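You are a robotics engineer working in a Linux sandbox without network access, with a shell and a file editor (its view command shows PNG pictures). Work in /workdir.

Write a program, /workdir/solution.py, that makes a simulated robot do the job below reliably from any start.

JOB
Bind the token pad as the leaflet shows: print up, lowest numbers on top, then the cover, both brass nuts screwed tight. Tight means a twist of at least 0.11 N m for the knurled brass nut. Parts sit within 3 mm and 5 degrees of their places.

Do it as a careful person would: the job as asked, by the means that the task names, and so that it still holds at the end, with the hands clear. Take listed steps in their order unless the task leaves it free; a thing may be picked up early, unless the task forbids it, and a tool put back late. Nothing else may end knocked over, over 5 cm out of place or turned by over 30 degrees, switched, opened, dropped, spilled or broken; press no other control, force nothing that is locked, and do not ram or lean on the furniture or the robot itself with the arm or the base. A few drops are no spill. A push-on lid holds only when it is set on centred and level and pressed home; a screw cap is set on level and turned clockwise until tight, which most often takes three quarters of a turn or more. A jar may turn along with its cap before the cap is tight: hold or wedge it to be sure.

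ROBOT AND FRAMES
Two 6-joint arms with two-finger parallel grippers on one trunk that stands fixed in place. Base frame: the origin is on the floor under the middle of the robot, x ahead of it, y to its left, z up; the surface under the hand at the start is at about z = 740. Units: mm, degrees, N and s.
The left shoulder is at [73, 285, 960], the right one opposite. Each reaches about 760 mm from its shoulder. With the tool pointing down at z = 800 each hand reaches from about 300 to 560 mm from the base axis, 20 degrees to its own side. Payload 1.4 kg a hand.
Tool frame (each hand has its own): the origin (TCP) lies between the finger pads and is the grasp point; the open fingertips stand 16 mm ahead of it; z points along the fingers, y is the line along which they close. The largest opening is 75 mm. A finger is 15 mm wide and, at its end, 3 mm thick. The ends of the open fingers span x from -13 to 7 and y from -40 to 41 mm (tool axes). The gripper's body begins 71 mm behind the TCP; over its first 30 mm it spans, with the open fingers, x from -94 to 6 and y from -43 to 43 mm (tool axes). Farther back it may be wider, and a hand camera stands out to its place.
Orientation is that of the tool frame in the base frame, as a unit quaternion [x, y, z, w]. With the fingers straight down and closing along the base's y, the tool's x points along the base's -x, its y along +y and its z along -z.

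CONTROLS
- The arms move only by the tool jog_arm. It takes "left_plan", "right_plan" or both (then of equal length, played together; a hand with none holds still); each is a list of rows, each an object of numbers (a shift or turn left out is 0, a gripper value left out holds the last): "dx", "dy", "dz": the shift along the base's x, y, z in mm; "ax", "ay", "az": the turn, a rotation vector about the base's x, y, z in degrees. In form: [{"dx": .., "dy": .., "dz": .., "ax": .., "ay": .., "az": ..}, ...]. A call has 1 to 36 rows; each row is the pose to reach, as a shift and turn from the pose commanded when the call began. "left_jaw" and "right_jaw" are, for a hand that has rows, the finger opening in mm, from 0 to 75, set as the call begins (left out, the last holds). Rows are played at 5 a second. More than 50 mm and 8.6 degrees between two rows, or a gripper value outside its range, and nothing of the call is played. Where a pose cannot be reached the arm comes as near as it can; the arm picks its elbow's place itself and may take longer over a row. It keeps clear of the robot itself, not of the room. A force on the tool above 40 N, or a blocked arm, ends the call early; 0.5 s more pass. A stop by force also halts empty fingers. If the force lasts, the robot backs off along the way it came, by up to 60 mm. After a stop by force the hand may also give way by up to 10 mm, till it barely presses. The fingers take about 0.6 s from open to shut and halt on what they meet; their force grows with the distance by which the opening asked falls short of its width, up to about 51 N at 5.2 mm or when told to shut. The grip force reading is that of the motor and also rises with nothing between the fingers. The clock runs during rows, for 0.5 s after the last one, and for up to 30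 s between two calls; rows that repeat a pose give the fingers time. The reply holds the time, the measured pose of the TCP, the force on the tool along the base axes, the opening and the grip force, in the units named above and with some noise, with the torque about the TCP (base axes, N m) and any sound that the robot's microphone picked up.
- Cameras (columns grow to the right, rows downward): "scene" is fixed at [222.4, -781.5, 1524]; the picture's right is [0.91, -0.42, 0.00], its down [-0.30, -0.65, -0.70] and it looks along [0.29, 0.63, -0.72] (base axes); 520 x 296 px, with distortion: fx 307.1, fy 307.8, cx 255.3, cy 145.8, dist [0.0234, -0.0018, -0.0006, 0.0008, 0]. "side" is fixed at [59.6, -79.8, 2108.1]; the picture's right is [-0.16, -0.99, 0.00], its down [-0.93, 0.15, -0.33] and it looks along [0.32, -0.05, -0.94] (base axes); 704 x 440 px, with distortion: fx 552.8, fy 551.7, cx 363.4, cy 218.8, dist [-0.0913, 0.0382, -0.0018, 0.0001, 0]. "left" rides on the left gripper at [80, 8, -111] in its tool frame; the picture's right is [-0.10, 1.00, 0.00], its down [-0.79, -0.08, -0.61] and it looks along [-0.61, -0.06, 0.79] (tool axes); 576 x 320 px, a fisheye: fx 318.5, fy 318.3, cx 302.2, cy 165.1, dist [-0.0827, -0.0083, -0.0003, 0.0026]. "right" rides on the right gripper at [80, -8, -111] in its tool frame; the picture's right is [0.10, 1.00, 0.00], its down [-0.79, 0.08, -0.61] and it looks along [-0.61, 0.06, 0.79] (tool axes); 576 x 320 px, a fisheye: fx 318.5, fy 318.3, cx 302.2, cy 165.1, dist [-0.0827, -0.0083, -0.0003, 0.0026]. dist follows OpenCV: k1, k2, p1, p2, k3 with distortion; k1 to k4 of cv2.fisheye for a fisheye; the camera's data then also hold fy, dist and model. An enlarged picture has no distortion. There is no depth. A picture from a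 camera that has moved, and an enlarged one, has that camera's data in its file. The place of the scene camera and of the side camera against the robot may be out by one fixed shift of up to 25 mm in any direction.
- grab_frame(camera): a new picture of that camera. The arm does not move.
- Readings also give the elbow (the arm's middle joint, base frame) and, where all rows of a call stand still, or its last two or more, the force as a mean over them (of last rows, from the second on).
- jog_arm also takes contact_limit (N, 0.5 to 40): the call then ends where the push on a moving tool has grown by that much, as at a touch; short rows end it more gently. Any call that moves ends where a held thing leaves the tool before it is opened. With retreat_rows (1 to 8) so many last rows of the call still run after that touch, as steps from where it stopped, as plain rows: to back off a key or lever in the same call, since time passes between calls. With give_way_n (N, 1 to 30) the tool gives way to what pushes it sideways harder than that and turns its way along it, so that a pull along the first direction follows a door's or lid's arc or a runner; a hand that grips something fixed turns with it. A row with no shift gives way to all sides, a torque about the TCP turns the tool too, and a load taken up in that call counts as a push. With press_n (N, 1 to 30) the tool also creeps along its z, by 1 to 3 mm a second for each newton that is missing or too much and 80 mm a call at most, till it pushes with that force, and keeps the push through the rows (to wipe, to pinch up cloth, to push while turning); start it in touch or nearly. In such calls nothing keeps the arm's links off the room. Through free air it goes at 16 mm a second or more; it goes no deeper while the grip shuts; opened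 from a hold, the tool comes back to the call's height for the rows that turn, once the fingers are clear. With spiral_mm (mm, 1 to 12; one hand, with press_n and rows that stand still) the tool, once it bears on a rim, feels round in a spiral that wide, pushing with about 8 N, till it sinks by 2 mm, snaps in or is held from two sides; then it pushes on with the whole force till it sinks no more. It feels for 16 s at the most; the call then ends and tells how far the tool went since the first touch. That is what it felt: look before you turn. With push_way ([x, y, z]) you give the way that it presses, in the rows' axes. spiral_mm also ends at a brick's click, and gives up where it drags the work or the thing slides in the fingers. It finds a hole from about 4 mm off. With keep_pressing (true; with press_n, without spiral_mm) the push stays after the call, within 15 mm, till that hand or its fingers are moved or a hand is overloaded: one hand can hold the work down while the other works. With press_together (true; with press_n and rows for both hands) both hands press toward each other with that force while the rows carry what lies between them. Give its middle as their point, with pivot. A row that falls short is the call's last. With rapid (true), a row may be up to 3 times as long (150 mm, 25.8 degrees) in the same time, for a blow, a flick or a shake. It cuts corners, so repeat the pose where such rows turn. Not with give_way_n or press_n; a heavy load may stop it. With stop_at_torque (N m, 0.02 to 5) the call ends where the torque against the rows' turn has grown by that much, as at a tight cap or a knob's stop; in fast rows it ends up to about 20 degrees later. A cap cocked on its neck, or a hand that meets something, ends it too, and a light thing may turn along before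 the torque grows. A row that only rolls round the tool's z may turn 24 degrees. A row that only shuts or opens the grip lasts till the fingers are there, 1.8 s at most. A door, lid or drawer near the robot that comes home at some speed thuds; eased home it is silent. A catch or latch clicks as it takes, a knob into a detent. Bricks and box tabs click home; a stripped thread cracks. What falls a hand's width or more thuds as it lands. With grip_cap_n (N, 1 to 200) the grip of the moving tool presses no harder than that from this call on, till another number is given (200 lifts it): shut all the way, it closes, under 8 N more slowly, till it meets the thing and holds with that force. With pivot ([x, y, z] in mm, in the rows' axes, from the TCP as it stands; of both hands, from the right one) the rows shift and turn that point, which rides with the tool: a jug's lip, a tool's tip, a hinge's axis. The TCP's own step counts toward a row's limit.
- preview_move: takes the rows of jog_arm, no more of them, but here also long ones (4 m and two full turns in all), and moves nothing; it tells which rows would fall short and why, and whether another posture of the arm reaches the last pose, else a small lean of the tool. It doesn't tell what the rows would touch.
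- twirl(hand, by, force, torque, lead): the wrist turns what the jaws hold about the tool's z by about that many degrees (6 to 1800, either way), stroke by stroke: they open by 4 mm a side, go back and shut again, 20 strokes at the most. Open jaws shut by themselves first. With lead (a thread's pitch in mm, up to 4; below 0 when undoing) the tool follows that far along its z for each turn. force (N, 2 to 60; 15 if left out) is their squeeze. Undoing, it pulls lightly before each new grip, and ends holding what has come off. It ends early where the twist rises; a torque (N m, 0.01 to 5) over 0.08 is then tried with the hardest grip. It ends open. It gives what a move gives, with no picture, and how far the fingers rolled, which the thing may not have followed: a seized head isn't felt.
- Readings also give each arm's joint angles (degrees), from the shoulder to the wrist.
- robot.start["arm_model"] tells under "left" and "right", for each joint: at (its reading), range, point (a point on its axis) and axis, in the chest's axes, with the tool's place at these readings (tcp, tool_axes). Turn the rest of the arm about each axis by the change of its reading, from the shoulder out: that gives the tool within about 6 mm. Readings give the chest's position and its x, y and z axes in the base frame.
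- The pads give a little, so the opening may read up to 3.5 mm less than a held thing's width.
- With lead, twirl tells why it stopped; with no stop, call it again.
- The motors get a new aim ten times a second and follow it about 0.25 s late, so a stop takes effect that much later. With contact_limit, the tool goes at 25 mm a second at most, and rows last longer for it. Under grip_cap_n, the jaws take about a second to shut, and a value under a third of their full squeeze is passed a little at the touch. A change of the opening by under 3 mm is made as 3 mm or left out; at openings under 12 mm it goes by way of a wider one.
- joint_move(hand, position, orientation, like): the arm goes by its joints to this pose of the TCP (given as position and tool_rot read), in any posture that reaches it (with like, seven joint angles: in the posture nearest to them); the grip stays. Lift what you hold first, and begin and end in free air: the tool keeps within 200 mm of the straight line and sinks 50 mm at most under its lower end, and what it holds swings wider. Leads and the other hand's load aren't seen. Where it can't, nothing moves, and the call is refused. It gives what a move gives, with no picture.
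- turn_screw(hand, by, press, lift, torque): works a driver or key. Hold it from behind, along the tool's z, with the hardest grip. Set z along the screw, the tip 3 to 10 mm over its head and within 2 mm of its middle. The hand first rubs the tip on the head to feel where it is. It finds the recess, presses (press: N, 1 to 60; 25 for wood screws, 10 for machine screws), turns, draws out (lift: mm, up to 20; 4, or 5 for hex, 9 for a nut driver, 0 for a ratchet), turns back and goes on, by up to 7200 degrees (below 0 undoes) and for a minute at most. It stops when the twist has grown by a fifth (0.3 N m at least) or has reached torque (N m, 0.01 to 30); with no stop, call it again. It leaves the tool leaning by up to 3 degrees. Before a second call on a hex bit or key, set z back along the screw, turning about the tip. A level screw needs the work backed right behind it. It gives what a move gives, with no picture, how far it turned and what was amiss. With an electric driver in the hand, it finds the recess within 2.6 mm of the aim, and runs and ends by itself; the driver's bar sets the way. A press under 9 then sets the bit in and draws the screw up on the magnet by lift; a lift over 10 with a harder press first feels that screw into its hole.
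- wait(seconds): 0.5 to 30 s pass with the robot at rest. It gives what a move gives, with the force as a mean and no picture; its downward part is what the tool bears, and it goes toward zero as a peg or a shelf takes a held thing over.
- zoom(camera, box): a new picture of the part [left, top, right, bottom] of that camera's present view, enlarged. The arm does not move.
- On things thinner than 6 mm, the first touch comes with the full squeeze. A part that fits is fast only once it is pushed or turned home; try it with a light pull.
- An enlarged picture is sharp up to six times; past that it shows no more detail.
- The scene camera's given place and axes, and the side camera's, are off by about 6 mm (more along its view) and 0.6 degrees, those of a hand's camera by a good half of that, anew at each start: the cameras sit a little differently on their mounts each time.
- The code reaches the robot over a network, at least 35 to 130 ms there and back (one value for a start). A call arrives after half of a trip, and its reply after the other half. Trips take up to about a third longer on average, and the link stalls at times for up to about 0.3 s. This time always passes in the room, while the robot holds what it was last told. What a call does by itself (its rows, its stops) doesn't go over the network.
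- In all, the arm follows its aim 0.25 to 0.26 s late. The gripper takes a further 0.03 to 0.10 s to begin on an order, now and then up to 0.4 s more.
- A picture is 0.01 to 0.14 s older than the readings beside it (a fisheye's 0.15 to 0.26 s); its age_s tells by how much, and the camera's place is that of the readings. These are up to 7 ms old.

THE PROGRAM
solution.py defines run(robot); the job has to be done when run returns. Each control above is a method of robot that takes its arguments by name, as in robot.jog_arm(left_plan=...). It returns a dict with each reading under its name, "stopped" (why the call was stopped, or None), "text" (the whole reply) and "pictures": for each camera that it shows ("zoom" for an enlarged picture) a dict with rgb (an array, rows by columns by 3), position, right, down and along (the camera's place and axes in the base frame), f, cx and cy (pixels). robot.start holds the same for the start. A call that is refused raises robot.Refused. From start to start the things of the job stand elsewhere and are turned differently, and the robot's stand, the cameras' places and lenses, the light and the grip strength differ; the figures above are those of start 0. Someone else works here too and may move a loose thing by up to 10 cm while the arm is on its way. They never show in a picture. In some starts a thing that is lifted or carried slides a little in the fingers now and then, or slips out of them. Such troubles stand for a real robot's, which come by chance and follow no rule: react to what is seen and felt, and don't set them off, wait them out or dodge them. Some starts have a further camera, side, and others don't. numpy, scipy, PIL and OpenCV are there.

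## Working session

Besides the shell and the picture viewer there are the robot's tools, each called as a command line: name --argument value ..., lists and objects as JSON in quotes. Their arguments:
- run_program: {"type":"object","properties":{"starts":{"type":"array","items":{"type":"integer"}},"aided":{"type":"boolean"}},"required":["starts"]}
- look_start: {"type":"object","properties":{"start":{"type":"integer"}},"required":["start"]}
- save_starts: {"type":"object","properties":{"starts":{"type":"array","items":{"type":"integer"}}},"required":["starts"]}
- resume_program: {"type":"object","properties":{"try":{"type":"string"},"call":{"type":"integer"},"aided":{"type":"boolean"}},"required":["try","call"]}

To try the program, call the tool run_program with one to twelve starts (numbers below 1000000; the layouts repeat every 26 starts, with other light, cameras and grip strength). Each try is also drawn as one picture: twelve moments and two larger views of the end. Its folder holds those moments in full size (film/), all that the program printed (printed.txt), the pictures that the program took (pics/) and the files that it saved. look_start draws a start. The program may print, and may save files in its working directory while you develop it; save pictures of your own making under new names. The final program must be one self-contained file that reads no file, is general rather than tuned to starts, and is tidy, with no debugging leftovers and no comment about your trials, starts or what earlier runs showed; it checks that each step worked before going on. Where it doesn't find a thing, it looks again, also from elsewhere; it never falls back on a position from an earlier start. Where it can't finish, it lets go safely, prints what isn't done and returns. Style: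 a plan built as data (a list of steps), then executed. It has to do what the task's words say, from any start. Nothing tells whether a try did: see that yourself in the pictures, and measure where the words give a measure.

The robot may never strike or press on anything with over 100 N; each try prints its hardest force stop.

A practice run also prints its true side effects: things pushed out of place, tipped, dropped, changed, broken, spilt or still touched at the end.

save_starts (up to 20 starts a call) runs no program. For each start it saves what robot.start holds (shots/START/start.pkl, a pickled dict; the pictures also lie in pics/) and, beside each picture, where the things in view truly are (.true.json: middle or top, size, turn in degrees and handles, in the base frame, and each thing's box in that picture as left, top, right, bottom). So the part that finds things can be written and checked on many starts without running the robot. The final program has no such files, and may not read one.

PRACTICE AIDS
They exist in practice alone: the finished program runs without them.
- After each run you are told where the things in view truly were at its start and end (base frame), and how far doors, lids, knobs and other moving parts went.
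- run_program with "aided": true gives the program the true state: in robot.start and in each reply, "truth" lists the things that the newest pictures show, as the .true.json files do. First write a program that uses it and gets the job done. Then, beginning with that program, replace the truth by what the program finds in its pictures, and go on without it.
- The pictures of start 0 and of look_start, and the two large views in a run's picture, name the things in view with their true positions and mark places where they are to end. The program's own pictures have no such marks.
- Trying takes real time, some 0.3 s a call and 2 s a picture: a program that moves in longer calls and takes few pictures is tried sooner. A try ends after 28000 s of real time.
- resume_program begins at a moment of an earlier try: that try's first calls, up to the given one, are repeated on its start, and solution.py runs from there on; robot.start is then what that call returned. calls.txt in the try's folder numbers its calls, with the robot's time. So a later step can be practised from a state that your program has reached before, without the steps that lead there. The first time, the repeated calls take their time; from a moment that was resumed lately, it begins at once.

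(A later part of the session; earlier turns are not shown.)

View /workdir/runs/003_start0/pics/001_zoom.png

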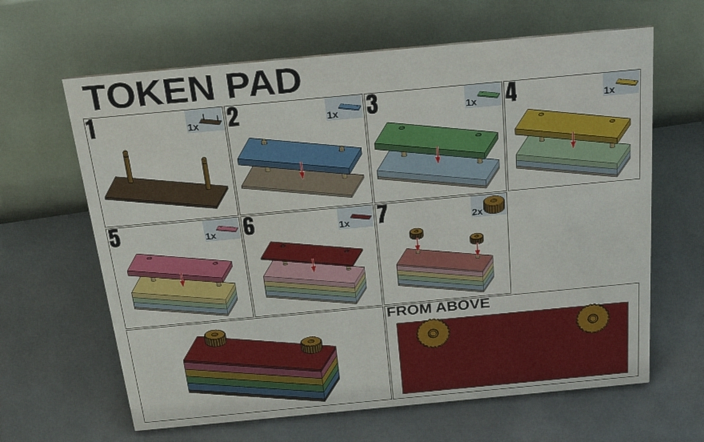

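View /workdir/runs/003_start0/pics/002_zoom.png

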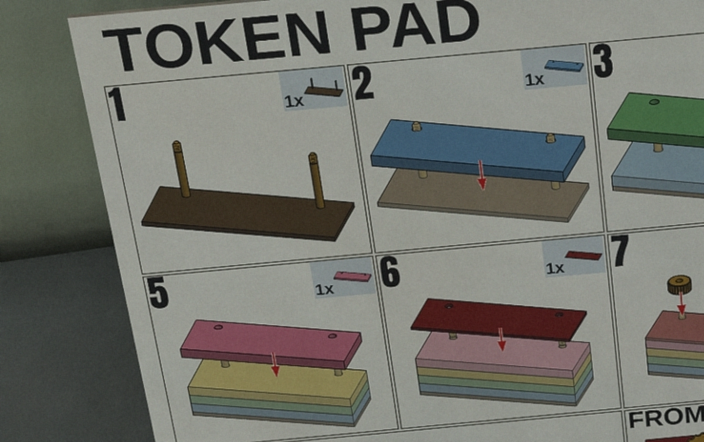

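View /workdir/runs/003_start0/pics/003_zoom.png

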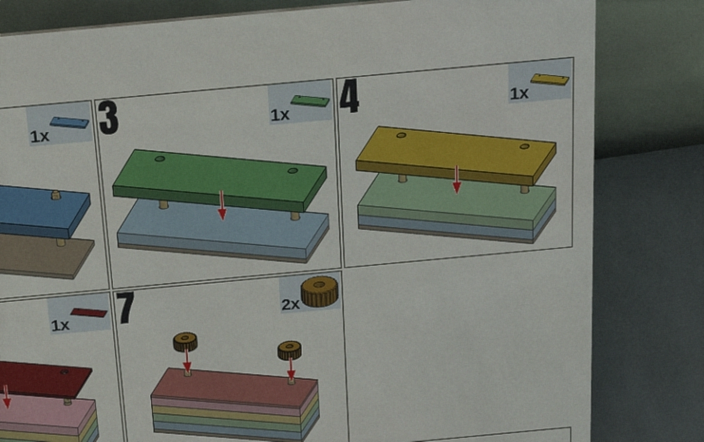

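View /workdir/runs/003_start0/pics/004_zoom.png

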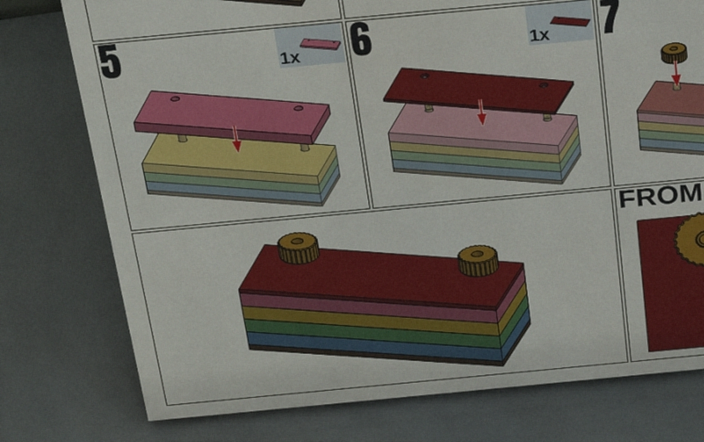

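View /workdir/runs/003_start0/pics/006_zoom.png

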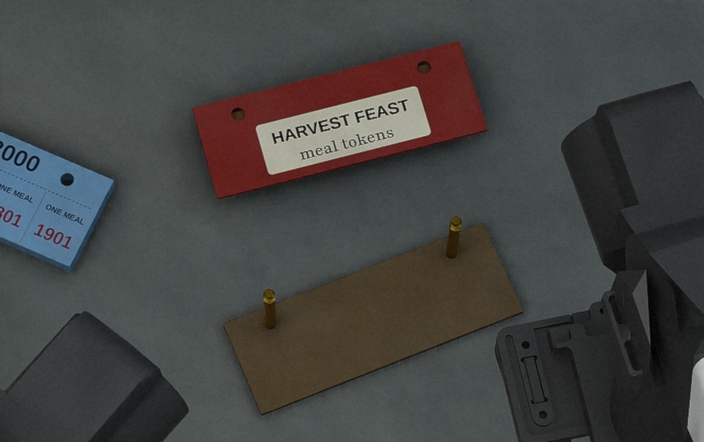

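View /workdir/runs/003_start0/pics/009_zoom.png

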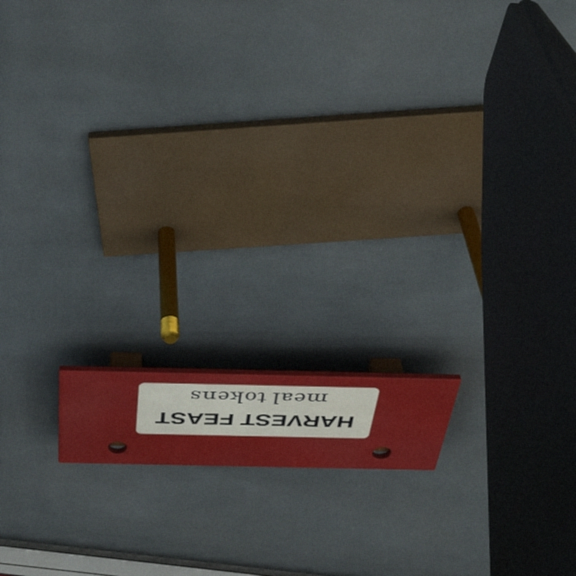

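View /workdir/runs/003_start0/pics/010_zoom.png

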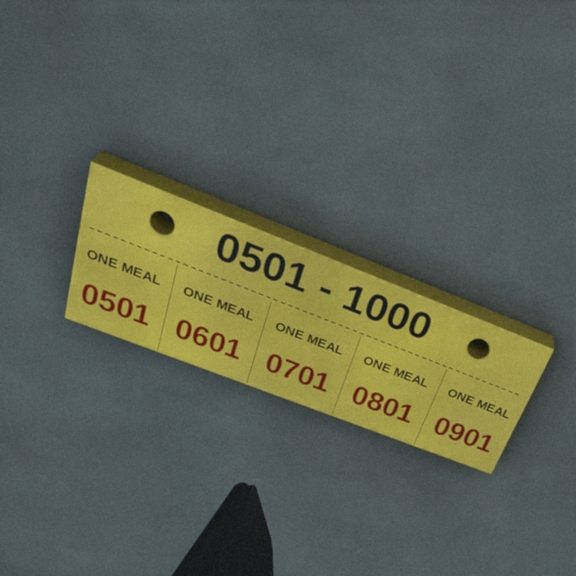

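View /workdir/runs/003_start0/film.png

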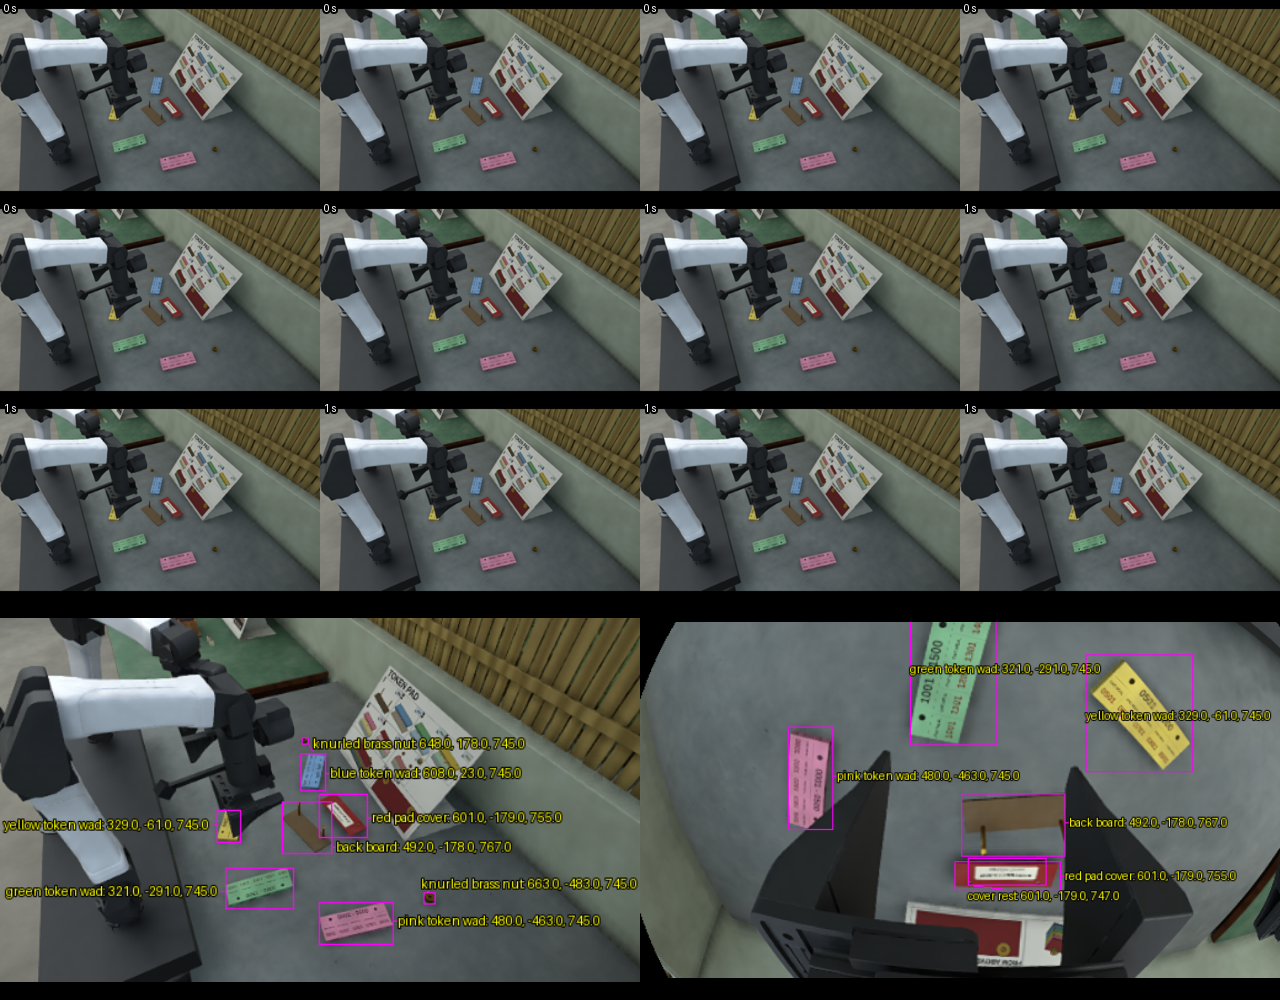

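```bash
cd /workdir; cat > dev/mont.py <<'E'
import pickle, sys, numpy as np, cv2
def mont(cam, starts, out, cols=3, sc=1.0):
    ims=[]
    for s in starts:
        d=pickle.load(open(f'shots/{s}/start.pkl','rb'))
        im=d['pictures'][cam]['rgb'][:,:,::-1].copy()
        im=cv2.resize(im,None,fx=sc,fy=sc,interpolation=cv2.INTER_AREA)
        cv2.putText(im,str(s),(5,20),0,0.7,(0,255,255),2)
        ims.append(im)
    while len(ims)%cols: ims.append(ims[0]*0)
    cv2.imwrite(out,np.vstack([np.hstack(ims[i:i+cols]) for i in range(0,len(ims),cols)]))
mont('side',range(1,10),'dev/m1.png',3,0.8)
mont('side',range(10,19),'dev/m2.png',3,0.8)
mont('side',range(19,28),'dev/m3.png',3,0.8)
mont('scene',range(1,13),'dev/m4.png',3,1)
mont('right',range(1,13),'dev/m5.png',3,1)
E
python3 dev/mont.py
```

```text
(no output)
```

View /workdir/dev/m1.png

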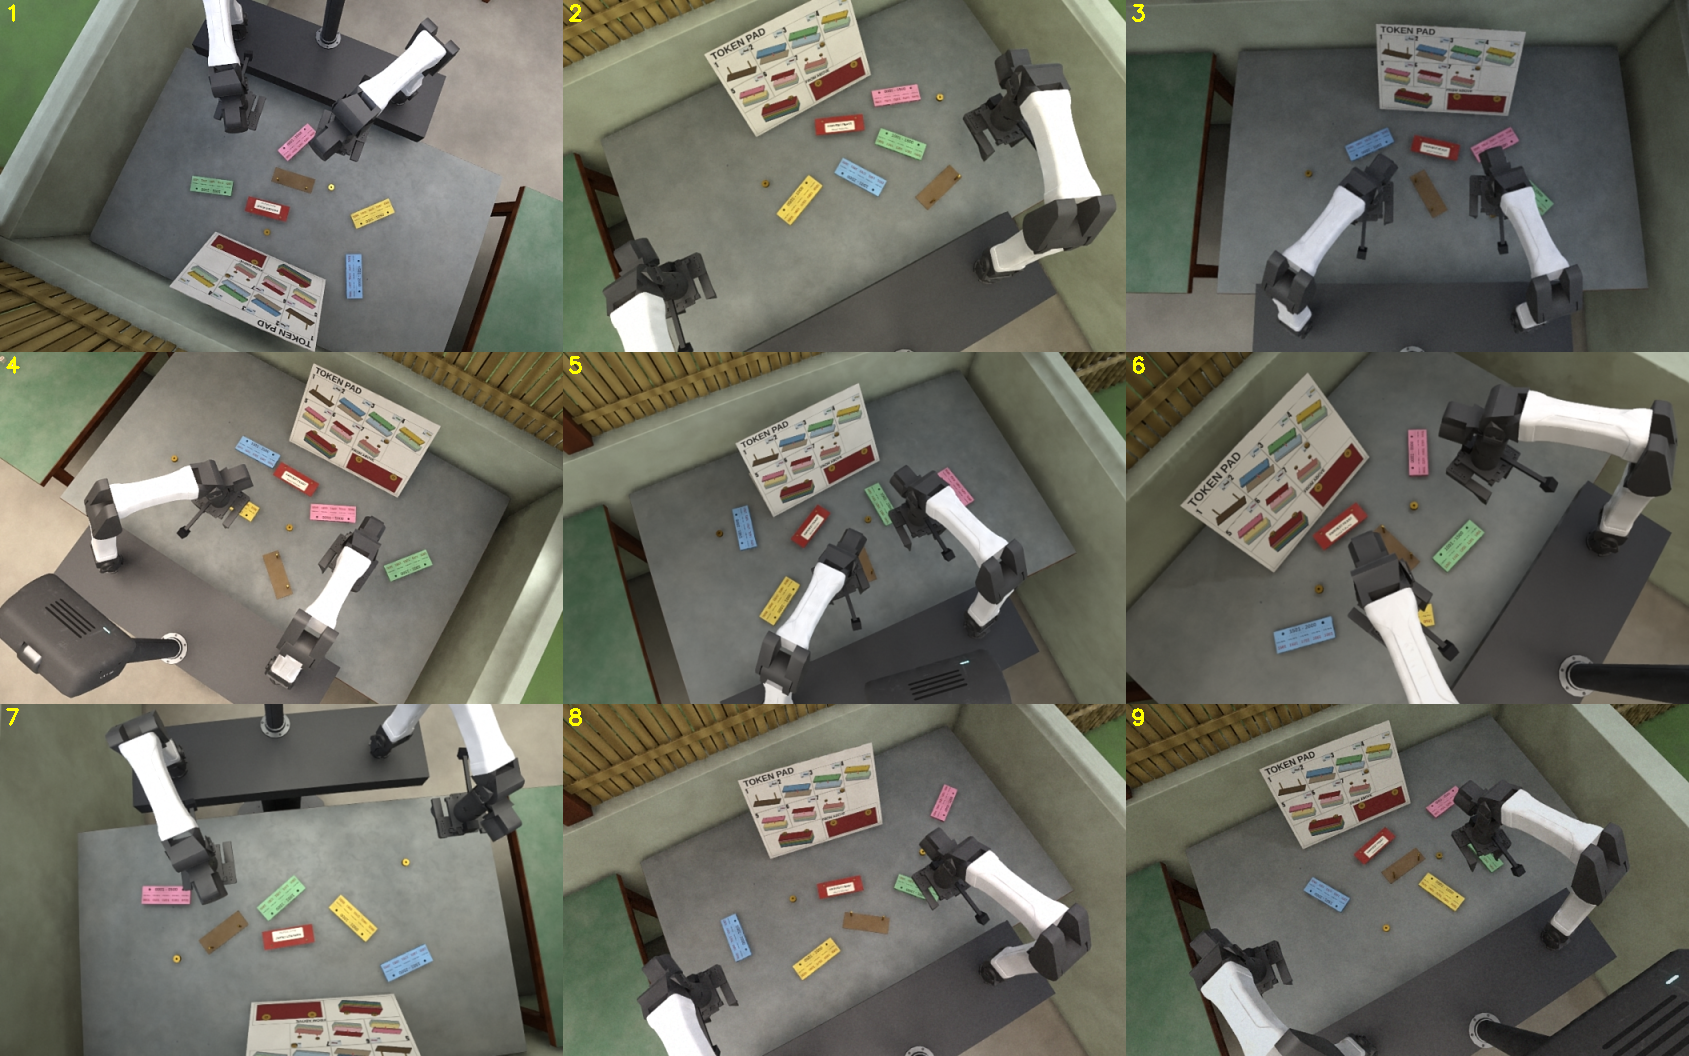

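View /workdir/dev/m4.png

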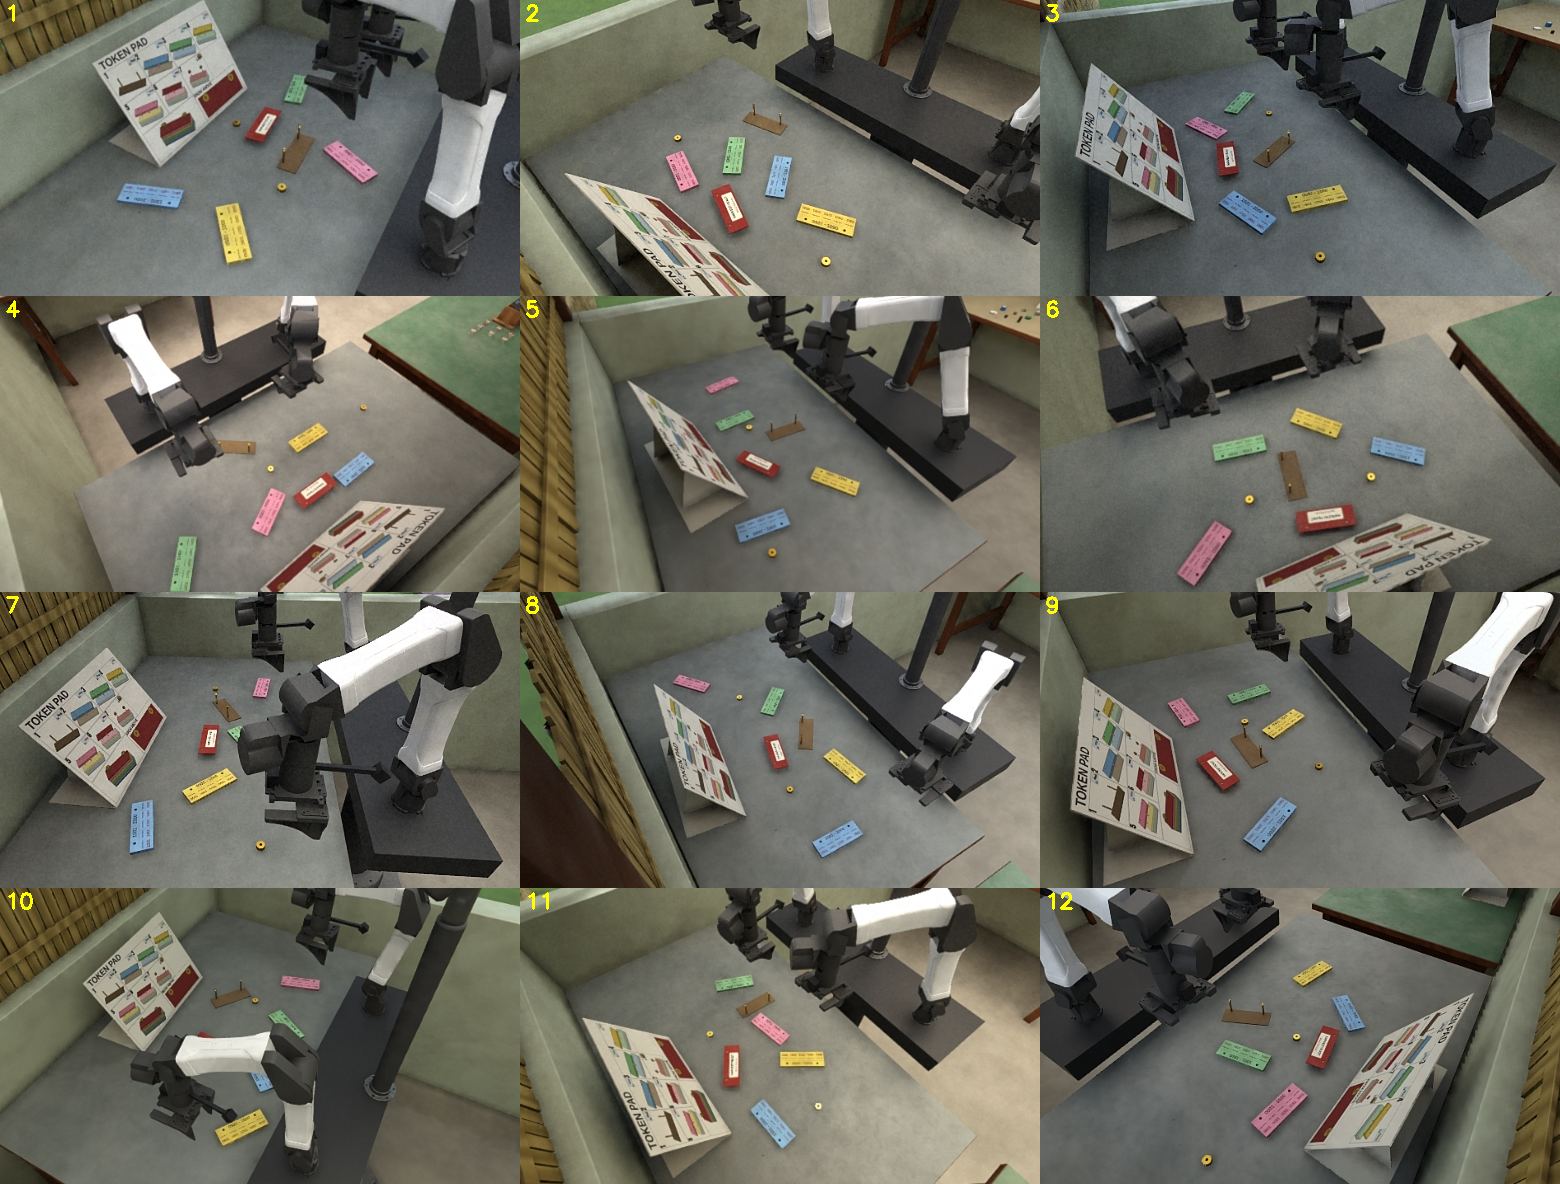

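View /workdir/dev/m5.png

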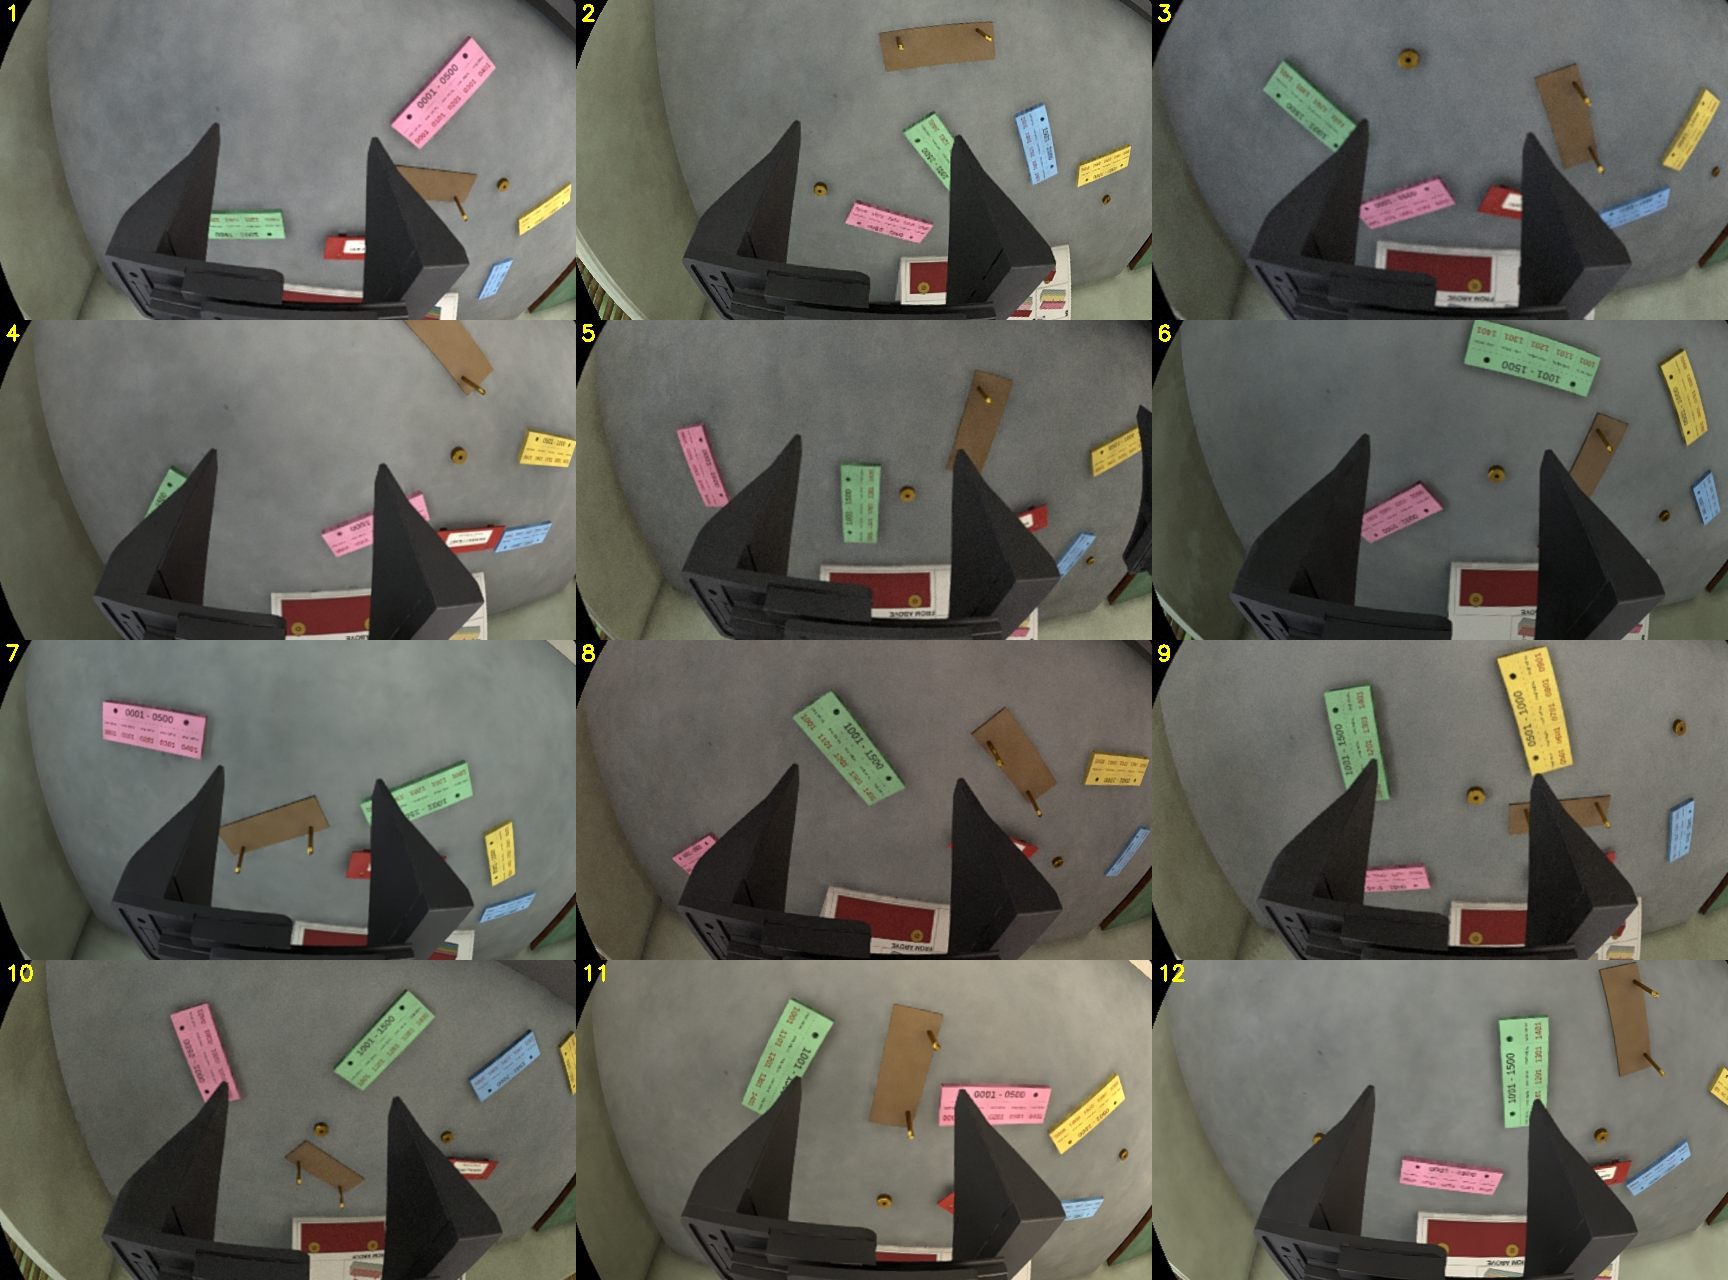

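```bash
cd /workdir; cat > dev/kin0.py <<'E'
import pickle, numpy as np
for s in range(0,6):
    d=pickle.load(open(f'shots/{s}/start.pkl','rb'))
    for h in ('left','right'):
        m=d['arm_model'][h]; P=np.array(m['point']); A=np.array(m['axis']); R=np.array(m['tool_axes']); t=np.array(m['tcp'])
        # rows or columns?
        W=P[5]+A[5]*((P[6]-P[5])@A[5])
        print(s,h,m['at'],'base',P[0],'sh r',np.linalg.norm(P[1,:2]-P[0,:2]).round(1),'L1',np.linalg.norm(P[3]-P[1]).round(1),'L2',np.linalg.norm(P[4]-P[3]).round(1),'L3',np.linalg.norm(W-P[4]).round(1),'W in tool',(R@(W-t)).round(1),(R.T@(W-t)).round(1), 'chest',d['chest position'], (np.array(d[h+'_position'])-d['chest position']-t).round(1))
        u=P[3]-P[1]; f=P[4]-P[3]
        rad=np.array([*(P[1,:2]-P[0,:2]),0]); rad/=np.linalg.norm(rad)
        print('     upper pitch from vertical',np.degrees(np.arctan2(u@rad,u[2])).round(2),'fore',np.degrees(np.arctan2(f@rad,f[2])).round(2), 'l4', np.degrees(np.arctan2((W-P[4])@rad,(W-P[4])[2])).round(2))
E
python3 dev/kin0.py
cat > solution.py <<'E'
import time, numpy as np
def run(robot):
    t=time.time()
    r=robot.jog_arm(right_plan=[{'dx':20*i,'dz':-15*i} for i in range(1,5)])
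    print('real',time.time()-t); print(r['text']); print(list(r), list(r['pictures']))
    def show(tag,r,h='right'):
        print(tag, r['time'], r[h+'_position'], r[h+'_tool_rot'], r[h+'_wrist_force'], r[h+'_moment'], r[h+'_joint angles'], r['stopped'], list(r.get('pictures',{})), round(time.time()-t,1))
    show('start',robot.start); show('a',r)
    r=robot.wait(seconds=1); show('wait',r); print(r['text'])
    for ax in ('dx','dy','dz'):
        for d in (1,1,1,1,2,2,-1,-1,-1,-1,-2,-2):
            r=robot.jog_arm(right_plan=[{ax:d}]*2); show(f'{ax} {d}',r)
    r=robot.preview_move(right_plan=[{'dx':100},{'dx':200},{'dx':300}]); print(r)
    r=robot.grab_frame(camera='right'); print(r['text'], list(r)); print(time.time()-t)
    for box in ([0,0,576,320],[150,0,450,300],[200,0,400,100],[250,100,300,150]):
        r=robot.zoom(camera='right',box=box); p=r['pictures']['zoom']
        print({k:(v if k!='rgb' else v.shape) for k,v in p.items()}, time.time()-t)
E
```

```text
0 left [47.57, 23.89, 0.0, 81.41, 74.62, 90.28, 47.31] base [ 60.  300.  -40.9] sh r 20.0 L1 264.0 L2 252.2 L3 74.0 W in tool [ -44.     0.  -166.3] [ -42.5    0.  -166.7] chest [0.0, 0.0, 959.8] [ 0.  -0.2  0.2]
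     upper pitch from vertical 23.88 fore 91.54 l4 179.88
0 right [6.6, 0.77, 0.0, 103.71, 75.55, 89.76, 6.66] base [  60.  -300.   -40.9] sh r 20.0 L1 264.0 L2 252.2 L3 74.0 W in tool [-4.400e+01  1.000e-01 -1.663e+02] [-4.430e+01  1.000e-01 -1.662e+02] chest [0.0, 0.0, 959.8] [0.1 0.1 0.1]
     upper pitch from vertical 0.76 fore 90.73 l4 -179.95
1 left [27.49, 10.33, 0.0, 83.08, 86.51, 90.08, 27.34] base [ 60.  300.  -40.9] sh r 20.0 L1 264.0 L2 252.2 L3 74.1 W in tool [ -44.    -0.  -166.3] [ -43.4   -0.  -166.4] chest [-0.1, 0.1, 960.1] [ 0.2  0.1 -0. ]
     upper pitch from vertical 10.33 fore 79.63 l4 179.9
1 right [30.47, 14.72, 0.0, 93.62, 71.47, 90.24, 30.63] base [  60.  -300.   -40.9] sh r 20.0 L1 264.0 L2 252.2 L3 73.9 W in tool [ -44.    -0.  -166.4] [ -42.3   -0.  -166.8] chest [-0.1, 0.1, 960.1] [ 0.  -0.3 -0.1]
     upper pitch from vertical 14.72 fore 94.57 l4 179.82
2 left [-9.54, 7.48, 0.0, 103.0, 69.77, 90.89, -9.44] base [ 60.  300.  -40.9] sh r 20.0 L1 264.0 L2 252.3 L3 74.0 W in tool [ -44.     0.  -166.3] [ -46.3   -0.  -165.7] chest [0.0, -0.0, 960.0] [ 0.2 -0.3  0.1]
     upper pitch from vertical 7.48 fore 96.71 l4 -179.72
2 right [-23.17, 9.33, 0.0, 85.09, 85.49, 89.73, -23.1] base [  60.  -300.   -40.9] sh r 20.0 L1 264.0 L2 252.2 L3 74.0 W in tool [ -44.    -0.  -166.3] [ -43.    -0.  -166.6] chest [0.0, -0.0, 960.0] [-0.2 -0.1  0. ]
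     upper pitch from vertical 9.35 fore 80.67 l4 179.9
3 left [33.16, 19.45, 0.0, 87.43, 72.94, 89.75, 33.04] base [ 60.  300.  -40.9] sh r 20.0 L1 264.0 L2 252.3 L3 74.0 W in tool [ -44.1    0.  -166.3] [ -44.     0.  -166.3] chest [0.1, 0.2, 960.0] [ 0.  -0.4 -0. ]
     upper pitch from vertical 19.44 fore 93.11 l4 179.83
3 right [15.37, 12.7, 0.0, 96.33, 71.23, 89.75, 15.48] base [  60.  -300.   -40.9] sh r 20.0 L1 263.9 L2 252.2 L3 74.0 W in tool [ -44.     0.  -166.3] [ -45.9    0.  -165.8] chest [0.1, 0.2, 960.0] [-0.3 -0.2 -0.1]
     upper pitch from vertical 12.69 fore 95.25 l4 -179.76
4 left [34.74, 22.73, 0.0, 83.12, 74.23, 90.4, 34.85] base [ 60.  300.  -40.9] sh r 20.0 L1 264.0 L2 252.3 L3 73.9 W in tool [ -44.     0.  -166.3] [ -43.1    0.  -166.6] chest [0.0, 0.0, 960.0] [ 0.  -0.4 -0. ]
     upper pitch from vertical 22.72 fore 92.09 l4 -179.91
4 right [1.14, 14.79, 0.0, 93.66, 71.48, 89.58, 1.14] base [  60.  -300.   -40.9] sh r 20.0 L1 264.1 L2 252.2 L3 74.1 W in tool [ -44.1    0.  -166.3] [ -43.7    0.  -166.4] chest [0.0, 0.0, 960.0] [-0.2  0.   0.2]
     upper pitch from vertical 14.79 fore 94.69 l4 179.88
5 left [48.01, 24.83, 0.0, 79.75, 75.17, 90.25, 47.8] base [ 60.  300.  -40.9] sh r 20.0 L1 264.0 L2 252.2 L3 74.0 W in tool [ -44.    -0.  -166.4] [ -42.    -0.  -166.9] chest [0.0, 0.0, 960.2] [-0.1 -0.3 -0.1]
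     upper pitch from vertical 24.82 fore 90.82 l4 179.74
5 right [12.15, 8.07, 0.0, 92.58, 79.37, 89.72, 12.22] base [  60.  -300.   -40.9] sh r 19.9 L1 264.0 L2 252.2 L3 74.0 W in tool [-4.390e+01 -1.000e-01 -1.664e+02] [-4.440e+01 -1.000e-01 -1.663e+02] chest [0.0, 0.0, 960.2] [ 0.1 -0.1 -0.3]
     upper pitch from vertical 8.08 fore 86.89 l4 -179.95
```

run_program --starts '[0]'

```text
start 0: the program ran to its end; ended at 38 s after 44 calls; force stops 0; side effects: none; picture: runs/004_start0/film.png
truly, at the start (base frame, mm): back board middle [492.0, -178.0, 767.0], turned -77.0 degrees; blue token wad middle [608.0, 23.0, 745.0], turned -124.0 degrees; green token wad middle [321.0, -291.0, 745.0], turned 174.0 degrees; yellow token wad middle [329.0, -61.0, 745.0], turned 60.0 degrees; pink token wad middle [480.0, -463.0, 745.0], turned -11.0 degrees; red pad cover middle [601.0, -179.0, 755.0], turned -84.0 degrees; knurled brass nut middle [648.0, 178.0, 745.0], turned -53.0 degrees; knurled brass nut middle [663.0, -483.0, 745.0], turned 33.0 degrees; cover rest middle [601.0, -179.0, 747.0], turned -84.0 degrees
truly, at the end (base frame, mm): back board middle [492.0, -178.0, 767.0], turned -77.0 degrees; blue token wad middle [608.0, 23.0, 745.0], turned -124.0 degrees; green token wad middle [321.0, -291.0, 745.0], turned 174.0 degrees; yellow token wad middle [329.0, -61.0, 745.0], turned 60.0 degrees; pink token wad middle [480.0, -463.0, 745.0], turned -11.0 degrees; red pad cover middle [601.0, -179.0, 755.0], turned -84.0 degrees; knurled brass nut middle [648.0, 178.0, 745.0], turned -53.0 degrees; knurled brass nut middle [663.0, -483.0, 745.0], turned 33.0 degrees; cover rest middle [601.0, -179.0, 747.0], turned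 -84.0 degrees
4.5, 66.6, 89.8, 5.4] None [] 17.4
dz -1 32.6 [369.0, -266.8, 925.2] [0.001, 1.0, 0.002, -0.003] [0.7, 0.2, -0.4] [0.0, -0.01, -0.02] [5.3, 19.3, 0.0, 94.5, 66.5, 89.8, 5.4] None [] 17.8
dz -1 33.6 [369.1, -266.5, 925.1] [0.001, 1.0, 0.002, -0.003] [1.0, 0.4, -0.3] [0.02, 0.03, 0.02] [5.3, 19.3, 0.0, 94.5, 66.5, 89.8, 5.4] None [] 18.3
dz -1 34.5 [369.1, -266.5, 925.2] [0.001, 1.0, 0.002, -0.003] [0.1, 0.1, -0.3] [-0.02, -0.01, 0.01] [5.3, 19.3, 0.0, 94.5, 66.5, 89.8, 5.4] None [] 18.8
dz -1 35.5 [369.4, -266.9, 925.0] [0.001, 1.0, 0.002, -0.002] [1.1, 0.9, 1.3] [-0.01, -0.01, -0.03] [5.2, 19.3, 0.0, 94.5, 66.4, 89.8, 5.3] None [] 19.5
dz -2 36.4 [368.6, -267.1, 922.8] [0.001, 1.0, 0.002, -0.003] [0.1, -0.2, 0.6] [0.03, -0.01, -0.02] [5.2, 19.3, 0.0, 95.0, 65.9, 89.8, 5.3] None [] 19.9
dz -2 37.4 [369.4, -266.8, 922.4] [0.001, 1.0, 0.002, -0.001] [0.7, -0.1, 1.7] [-0.03, 0.01, -0.01] [5.2, 19.3, 0.0, 95.0, 65.7, 89.8, 5.3] None [] 20.4
{'stopped': None, 'text': 'right hand would fall short: row 2, 3 (row 2: joint 4 at its end (1 is at the shoulder); short by 68.0 mm and 0.0 degrees; no clear posture reaches the last pose from here)', 'right hand would fall short': 'row 2, 3 (row 2: joint 4 at its end (1 is at the shoulder); short by 68.0 mm and 0.0 degrees; no clear posture reaches the last pose from here)', 'pictures': {}}
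taken ['stopped', 'text', 'taken', 'pictures']
21.344828844070435
{'position': array([ 289.1, -276.4, 1032.5]), 'right': array([-0.0965,  0.9953,  0.0031]), 'down': array([0.7872, 0.0744, 0.6124]), 'along': array([ 0.6092,  0.0615, -0.7906]), 'f': 134.3, 'cx': 287.8, 'cy': 287.8, 'age_s': 0.218, 'rgb': (576, 576, 3)} 22.064894914627075
{'position': array([ 289.1, -276.4, 1032.5]), 'right': array([-0.0965,  0.9953,  0.0031]), 'down': array([0.7872, 0.0744, 0.6124]), 'along': array([ 0.6092,  0.0615, -0.7906]), 'f': 473.8, 'cx': 293.2, 'cy': 324.1, 'age_s': 0.201, 'rgb': (576, 576, 3)} 22.84770154953003
{'position': array([ 289.1, -276.4, 1032.5]), 'right': array([-0.0965,  0.9953,  0.0031]), 'down': array([0.7872, 0.0744, 0.6124]), 'along': array([ 0.6092,  0.0615, -0.7906]), 'f': 767.0, 'cx': 294.8, 'cy': 606.1, 'age_s': 0.195, 'rgb': (576, 576, 3)} 23.462442636489868
{'position': array([ 289.1, -276.4, 1032.5]), 'right': array([-0.0965,  0.9953,  0.0031]), 'down': array([0.7872, 0.0744, 0.6124]), 'along': array([ 0.6092,  0.0615, -0.7906]), 'f': 2148.7, 'cx': 476.4, 'cy': 564.8, 'age_s': 0.188, 'rgb': (576, 576, 3)} 24.033676147460938
```

```bash
cd /workdir; cat runs/004_start0/printed.txt | head -66 | cut -c1-220; ls runs/004_start0/pics
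```

```text
real 0.822180986404419
time: 1.4
left_position: [272.6, 20.5, 954.1]
left_tool_rot: [0.003, 1.0, 0.001, 0.003]
left_wrist_force: [-0.8, 0.1, -0.6]
left_moment: [0.05, 0.01, -0.02]
left_width: 75.0
left_grip_force: 0.0
left_joint angles: [47.6, 23.9, 0.0, 81.4, 74.6, 90.3, 47.3]
left_elbow: [146.2, 205.9, 1200.9]
right_position: [367.8, -265.3, 921.5]
right_tool_rot: [0.001, 1.0, 0.002, -0.003]
right_wrist_force: [-3.4, -0.5, -2.2]
right_moment: [0.01, 0.0, -0.03]
right_width: 75.0
right_grip_force: 0.1
right_joint angles: [5.5, 19.2, 0.0, 95.4, 65.6, 89.8, 5.6]
right_elbow: [165.9, -290.0, 1209.0]
right joints allow a turn about the tool's z of: [110.0, -130.0]
chest position: [0.0, 0.0, 959.8]
chest axes: [[1.0, 0.0, 0.0], [0.0, 1.0, 0.0], [0.0, 0.0, 1.0]]
['stopped', 'text', 'time', 'left_position', 'left_tool_rot', 'left_wrist_force', 'left_moment', 'left_width', 'left_grip_force', 'left_joint angles', 'left_elbow', 'right_position', 'right_tool_rot', 'right_wrist_force'
start 0.0 [289.8, -267.5, 980.5] [0.001, 1.0, 0.002, -0.001] [-0.1, -0.3, 0.5] [0.02, -0.01, 0.02] [6.6, 0.8, 0.0, 103.7, 75.5, 89.8, 6.7] None ['scene', 'right', 'left', 'side'] 0.8
a 1.4 [367.8, -265.3, 921.5] [0.001, 1.0, 0.002, -0.003] [-3.4, -0.5, -2.2] [0.01, 0.0, -0.03] [5.5, 19.2, 0.0, 95.4, 65.6, 89.8, 5.6] None [] 0.8
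wait 2.9 [367.9, -265.7, 921.0] [0.001, 1.0, 0.002, -0.003] [-1.5, 0.2, -1.1] [0.0, 0.01, -0.05] [5.5, 19.4, 0.0, 95.4, 65.6, 89.8, 5.6] None [] 1.6
time: 2.9
left_position: [272.6, 20.5, 954.1]
left_tool_rot: [0.003, 1.0, 0.001, 0.003]
left_wrist_force: [-0.2, 0.6, 0.5]
left_mean force: [0.11, 0.02, 0.16]
left_moment: [0.01, 0.02, -0.01]
left_width: 75.0
left_grip_force: 0.1
left_joint angles: [47.6, 23.9, 0.0, 81.4, 74.6, 90.3, 47.3]
left_elbow: [146.2, 205.9, 1200.9]
right_position: [367.9, -265.7, 921.0]
right_tool_rot: [0.001, 1.0, 0.002, -0.003]
right_wrist_force: [-1.5, 0.2, -1.1]
right_mean force: [-2.51, 0.07, -0.58]
right_moment: [0.0, 0.01, -0.05]
right_width: 75.0
right_grip_force: 0.0
right_joint angles: [5.5, 19.4, 0.0, 95.4, 65.6, 89.8, 5.6]
right_elbow: [166.9, -290.1, 1209.1]
chest position: [0.0, 0.0, 959.8]
chest axes: [[1.0, 0.0, 0.0], [0.0, 1.0, 0.0], [0.0, 0.0, 1.0]]
dx 1 3.9 [367.9, -265.7, 921.0] [0.001, 1.0, 0.002, -0.003] [-2.8, 0.9, 0.4] [0.01, 0.05, -0.04] [5.5, 19.4, 0.0, 95.4, 65.6, 89.8, 5.6] None [] 2.1
dx 1 4.8 [369.8, -266.4, 920.8] [0.001, 1.0, 0.002, -0.002] [-2.1, 0.0, 1.1] [-0.03, 0.05, -0.06] [5.3, 19.6, 0.0, 95.0, 65.6, 89.8, 5.4] None [] 2.6
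dx 1 5.8 [371.3, -266.6, 921.7] [0.001, 1.0, 0.002, -0.001] [-0.9, -0.1, -0.7] [0.0, 0.02, -0.01] [5.2, 19.7, 0.0, 94.7, 65.6, 89.8, 5.3] None [] 3.1
dx 1 6.7 [371.3, -266.6, 921.2] [0.001, 1.0, 0.002, -0.002] [-2.2, 0.5, 0.0] [0.02, 0.04, -0.03] [5.2, 19.8, 0.0, 94.7, 65.6, 89.8, 5.3] None [] 3.8
dx 2 7.7 [374.8, -267.0, 921.6] [0.001, 1.0, 0.002, 0.001] [-1.3, 0.8, 0.6] [-0.02, -0.06, -0.03] [5.2, 20.4, 0.0, 93.8, 65.7, 89.8, 5.3] None [] 4.3
dx 2 8.6 [376.6, -267.2, 920.6] [0.001, 1.0, 0.002, 0.0] [-1.4, 0.1, -0.6] [-0.01, 0.0, -0.04] [5.1, 20.9, 0.0, 93.4, 65.7, 89.8, 5.2] None [] 4.8
dx -1 9.6 [376.5, -266.8, 920.7] [0.001, 1.0, 0.002, 0.0] [-1.1, 0.5, 0.5] [-0.01, -0.05, 0.0] [5.1, 20.8, 0.0, 93.4, 65.7, 89.8, 5.2] None [] 5.3
dx -1 10.5 [376.1, -267.0, 920.0] [0.001, 1.0, 0.002, -0.001] [1.2, 0.1, -0.1] [-0.03, 0.0, 0.01] [5.1, 20.8, 0.0, 93.6, 65.7, 89.8, 5.2] None [] 5.9
dx -1 11.5 [374.9, -267.5, 919.1] [0.001, 1.0, 0.002, -0.003] [1.9, -0.8, 0.5] [-0.01, -0.02, -0.01] [5.1, 20.8, 0.0, 93.8, 65.7, 89.8, 5.2] None [] 6.4
dx -1 12.4 [373.5, -266.8, 919.0] [0.0, 1.0, 0.002, -0.004] [0.9, 0.5, 0.1] [0.0, -0.01, -0.02] [5.2, 20.6, 0.0, 94.1, 65.7, 89.8, 5.2] None [] 7.0
dx -2 13.4 [372.0, -267.3, 919.0] [0.0, 1.0, 0.002, -0.004] [1.3, 0.6, 0.1] [0.02, 0.03, 0.0] [5.2, 20.3, 0.0, 94.6, 65.5, 89.8, 5.2] None [] 7.5
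dx -2 14.3 [369.2, -267.3, 919.2] [0.0, 1.0, 0.002, -0.004] [2.4, 1.1, -0.2] [-0.03, -0.01, -0.02] [5.2, 19.8, 0.0, 95.3, 65.4, 89.8, 5.2] None [] 8.0
dy 1 15.3 [369.1, -266.8, 919.2] [-0.001, 1.0, 0.002, -0.004] [1.2, 0.4, 1.4] [-0.01, 0.04, -0.05] [5.3, 19.8, 0.0, 95.3, 65.4, 89.8, 5.2] None [] 8.5
dy 1 16.3 [369.2, -266.5, 919.1] [-0.001, 1.0, 0.002, -0.004] [1.6, -0.6, 1.2] [0.0, 0.02, 0.01] [5.3, 19.8, 0.0, 95.3, 65.4, 89.8, 5.3] None [] 9.0
dy 1 17.2 [369.1, -265.5, 919.3] [-0.001, 1.0, 0.002, -0.004] [0.8, 0.0, 0.4] [0.01, 0.03, -0.02] [5.5, 19.8, 0.0, 95.3, 65.4, 89.8, 5.4] None [] 9.5
dy 1 18.2 [368.7, -264.9, 919.2] [-0.001, 1.0, 0.002, -0.004] [0.5, -0.4, -0.9] [0.0, 0.03, 0.04] [5.6, 19.8, 0.0, 95.3, 65.4, 89.8, 5.5] None [] 10.1
dy 2 19.1 [369.0, -263.0, 919.2] [0.0, 1.0, 0.002, -0.004] [0.9, -0.3, 0.5] [-0.01, 0.01, 0.03] [5.9, 19.8, 0.0, 95.3, 65.4, 89.8, 5.9] None [] 10.6
dy 2 20.1 [368.5, -260.7, 919.2] [0.0, 1.0, 0.002, -0.004] [0.3, 0.5, -0.7] [-0.01, 0.0, 0.02] [6.2, 19.8, 0.0, 95.3, 65.4, 89.8, 6.2] None [] 11.1
dy -1 21.0 [368.5, -260.9, 919.2] [0.0, 1.0, 0.002, -0.004] [-0.5, 0.0, -0.5] [-0.04, 0.04, 0.0] [6.2, 19.8, 0.0, 95.3, 65.4, 89.8, 6.2] None [] 11.6
dy -1 22.0 [368.5, -262.4, 919.2] [0.002, 1.0, 0.002, -0.004] [0.1, -0.2, -0.1] [0.0, 0.0, -0.05] [6.0, 19.8, 0.0, 95.3, 65.4, 89.8, 6.2] None [] 12.1
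000_left.json
000_left.png
000_right.json
000_right.png
000_scene.json
000_scene.png
000_side.json
000_side.png
046_right.json
046_right.png
047_zoom.json
047_zoom.png
048_zoom.json
048_zoom.png
049_zoom.json
049_zoom.png
050_zoom.json
050_zoom.png
```

```bash
cd /workdir; cat > dev/tile.py <<'E'
import sys, cv2, numpy as np
# usage: tile.py out cols scale files...
out,cols,sc=sys.argv[1],int(sys.argv[2]),float(sys.argv[3])
ims=[cv2.imread(f) for f in sys.argv[4:]]
ims=[cv2.resize(i,None,fx=sc,fy=sc,interpolation=cv2.INTER_AREA) for i in ims]
H=max(i.shape[0] for i in ims); W=max(i.shape[1] for i in ims)
o=[]
for f,i in zip(sys.argv[4:],ims):
    c=np.zeros((H,W,3),np.uint8); c[:i.shape[0],:i.shape[1]]=i
    cv2.putText(c,f.split('/')[-1][:-4],(4,14),0,0.45,(0,255,255),1); o.append(c)
while len(o)%cols: o.append(o[0]*0)
cv2.imwrite(out,np.vstack([np.hstack(o[i:i+cols]) for i in range(0,len(o),cols)]))
E
python3 dev/tile.py dev/t.png 3 0.8 runs/004_start0/pics/04[6-9]*.png runs/004_start0/pics/050*.png
```

```text
(no output)
```

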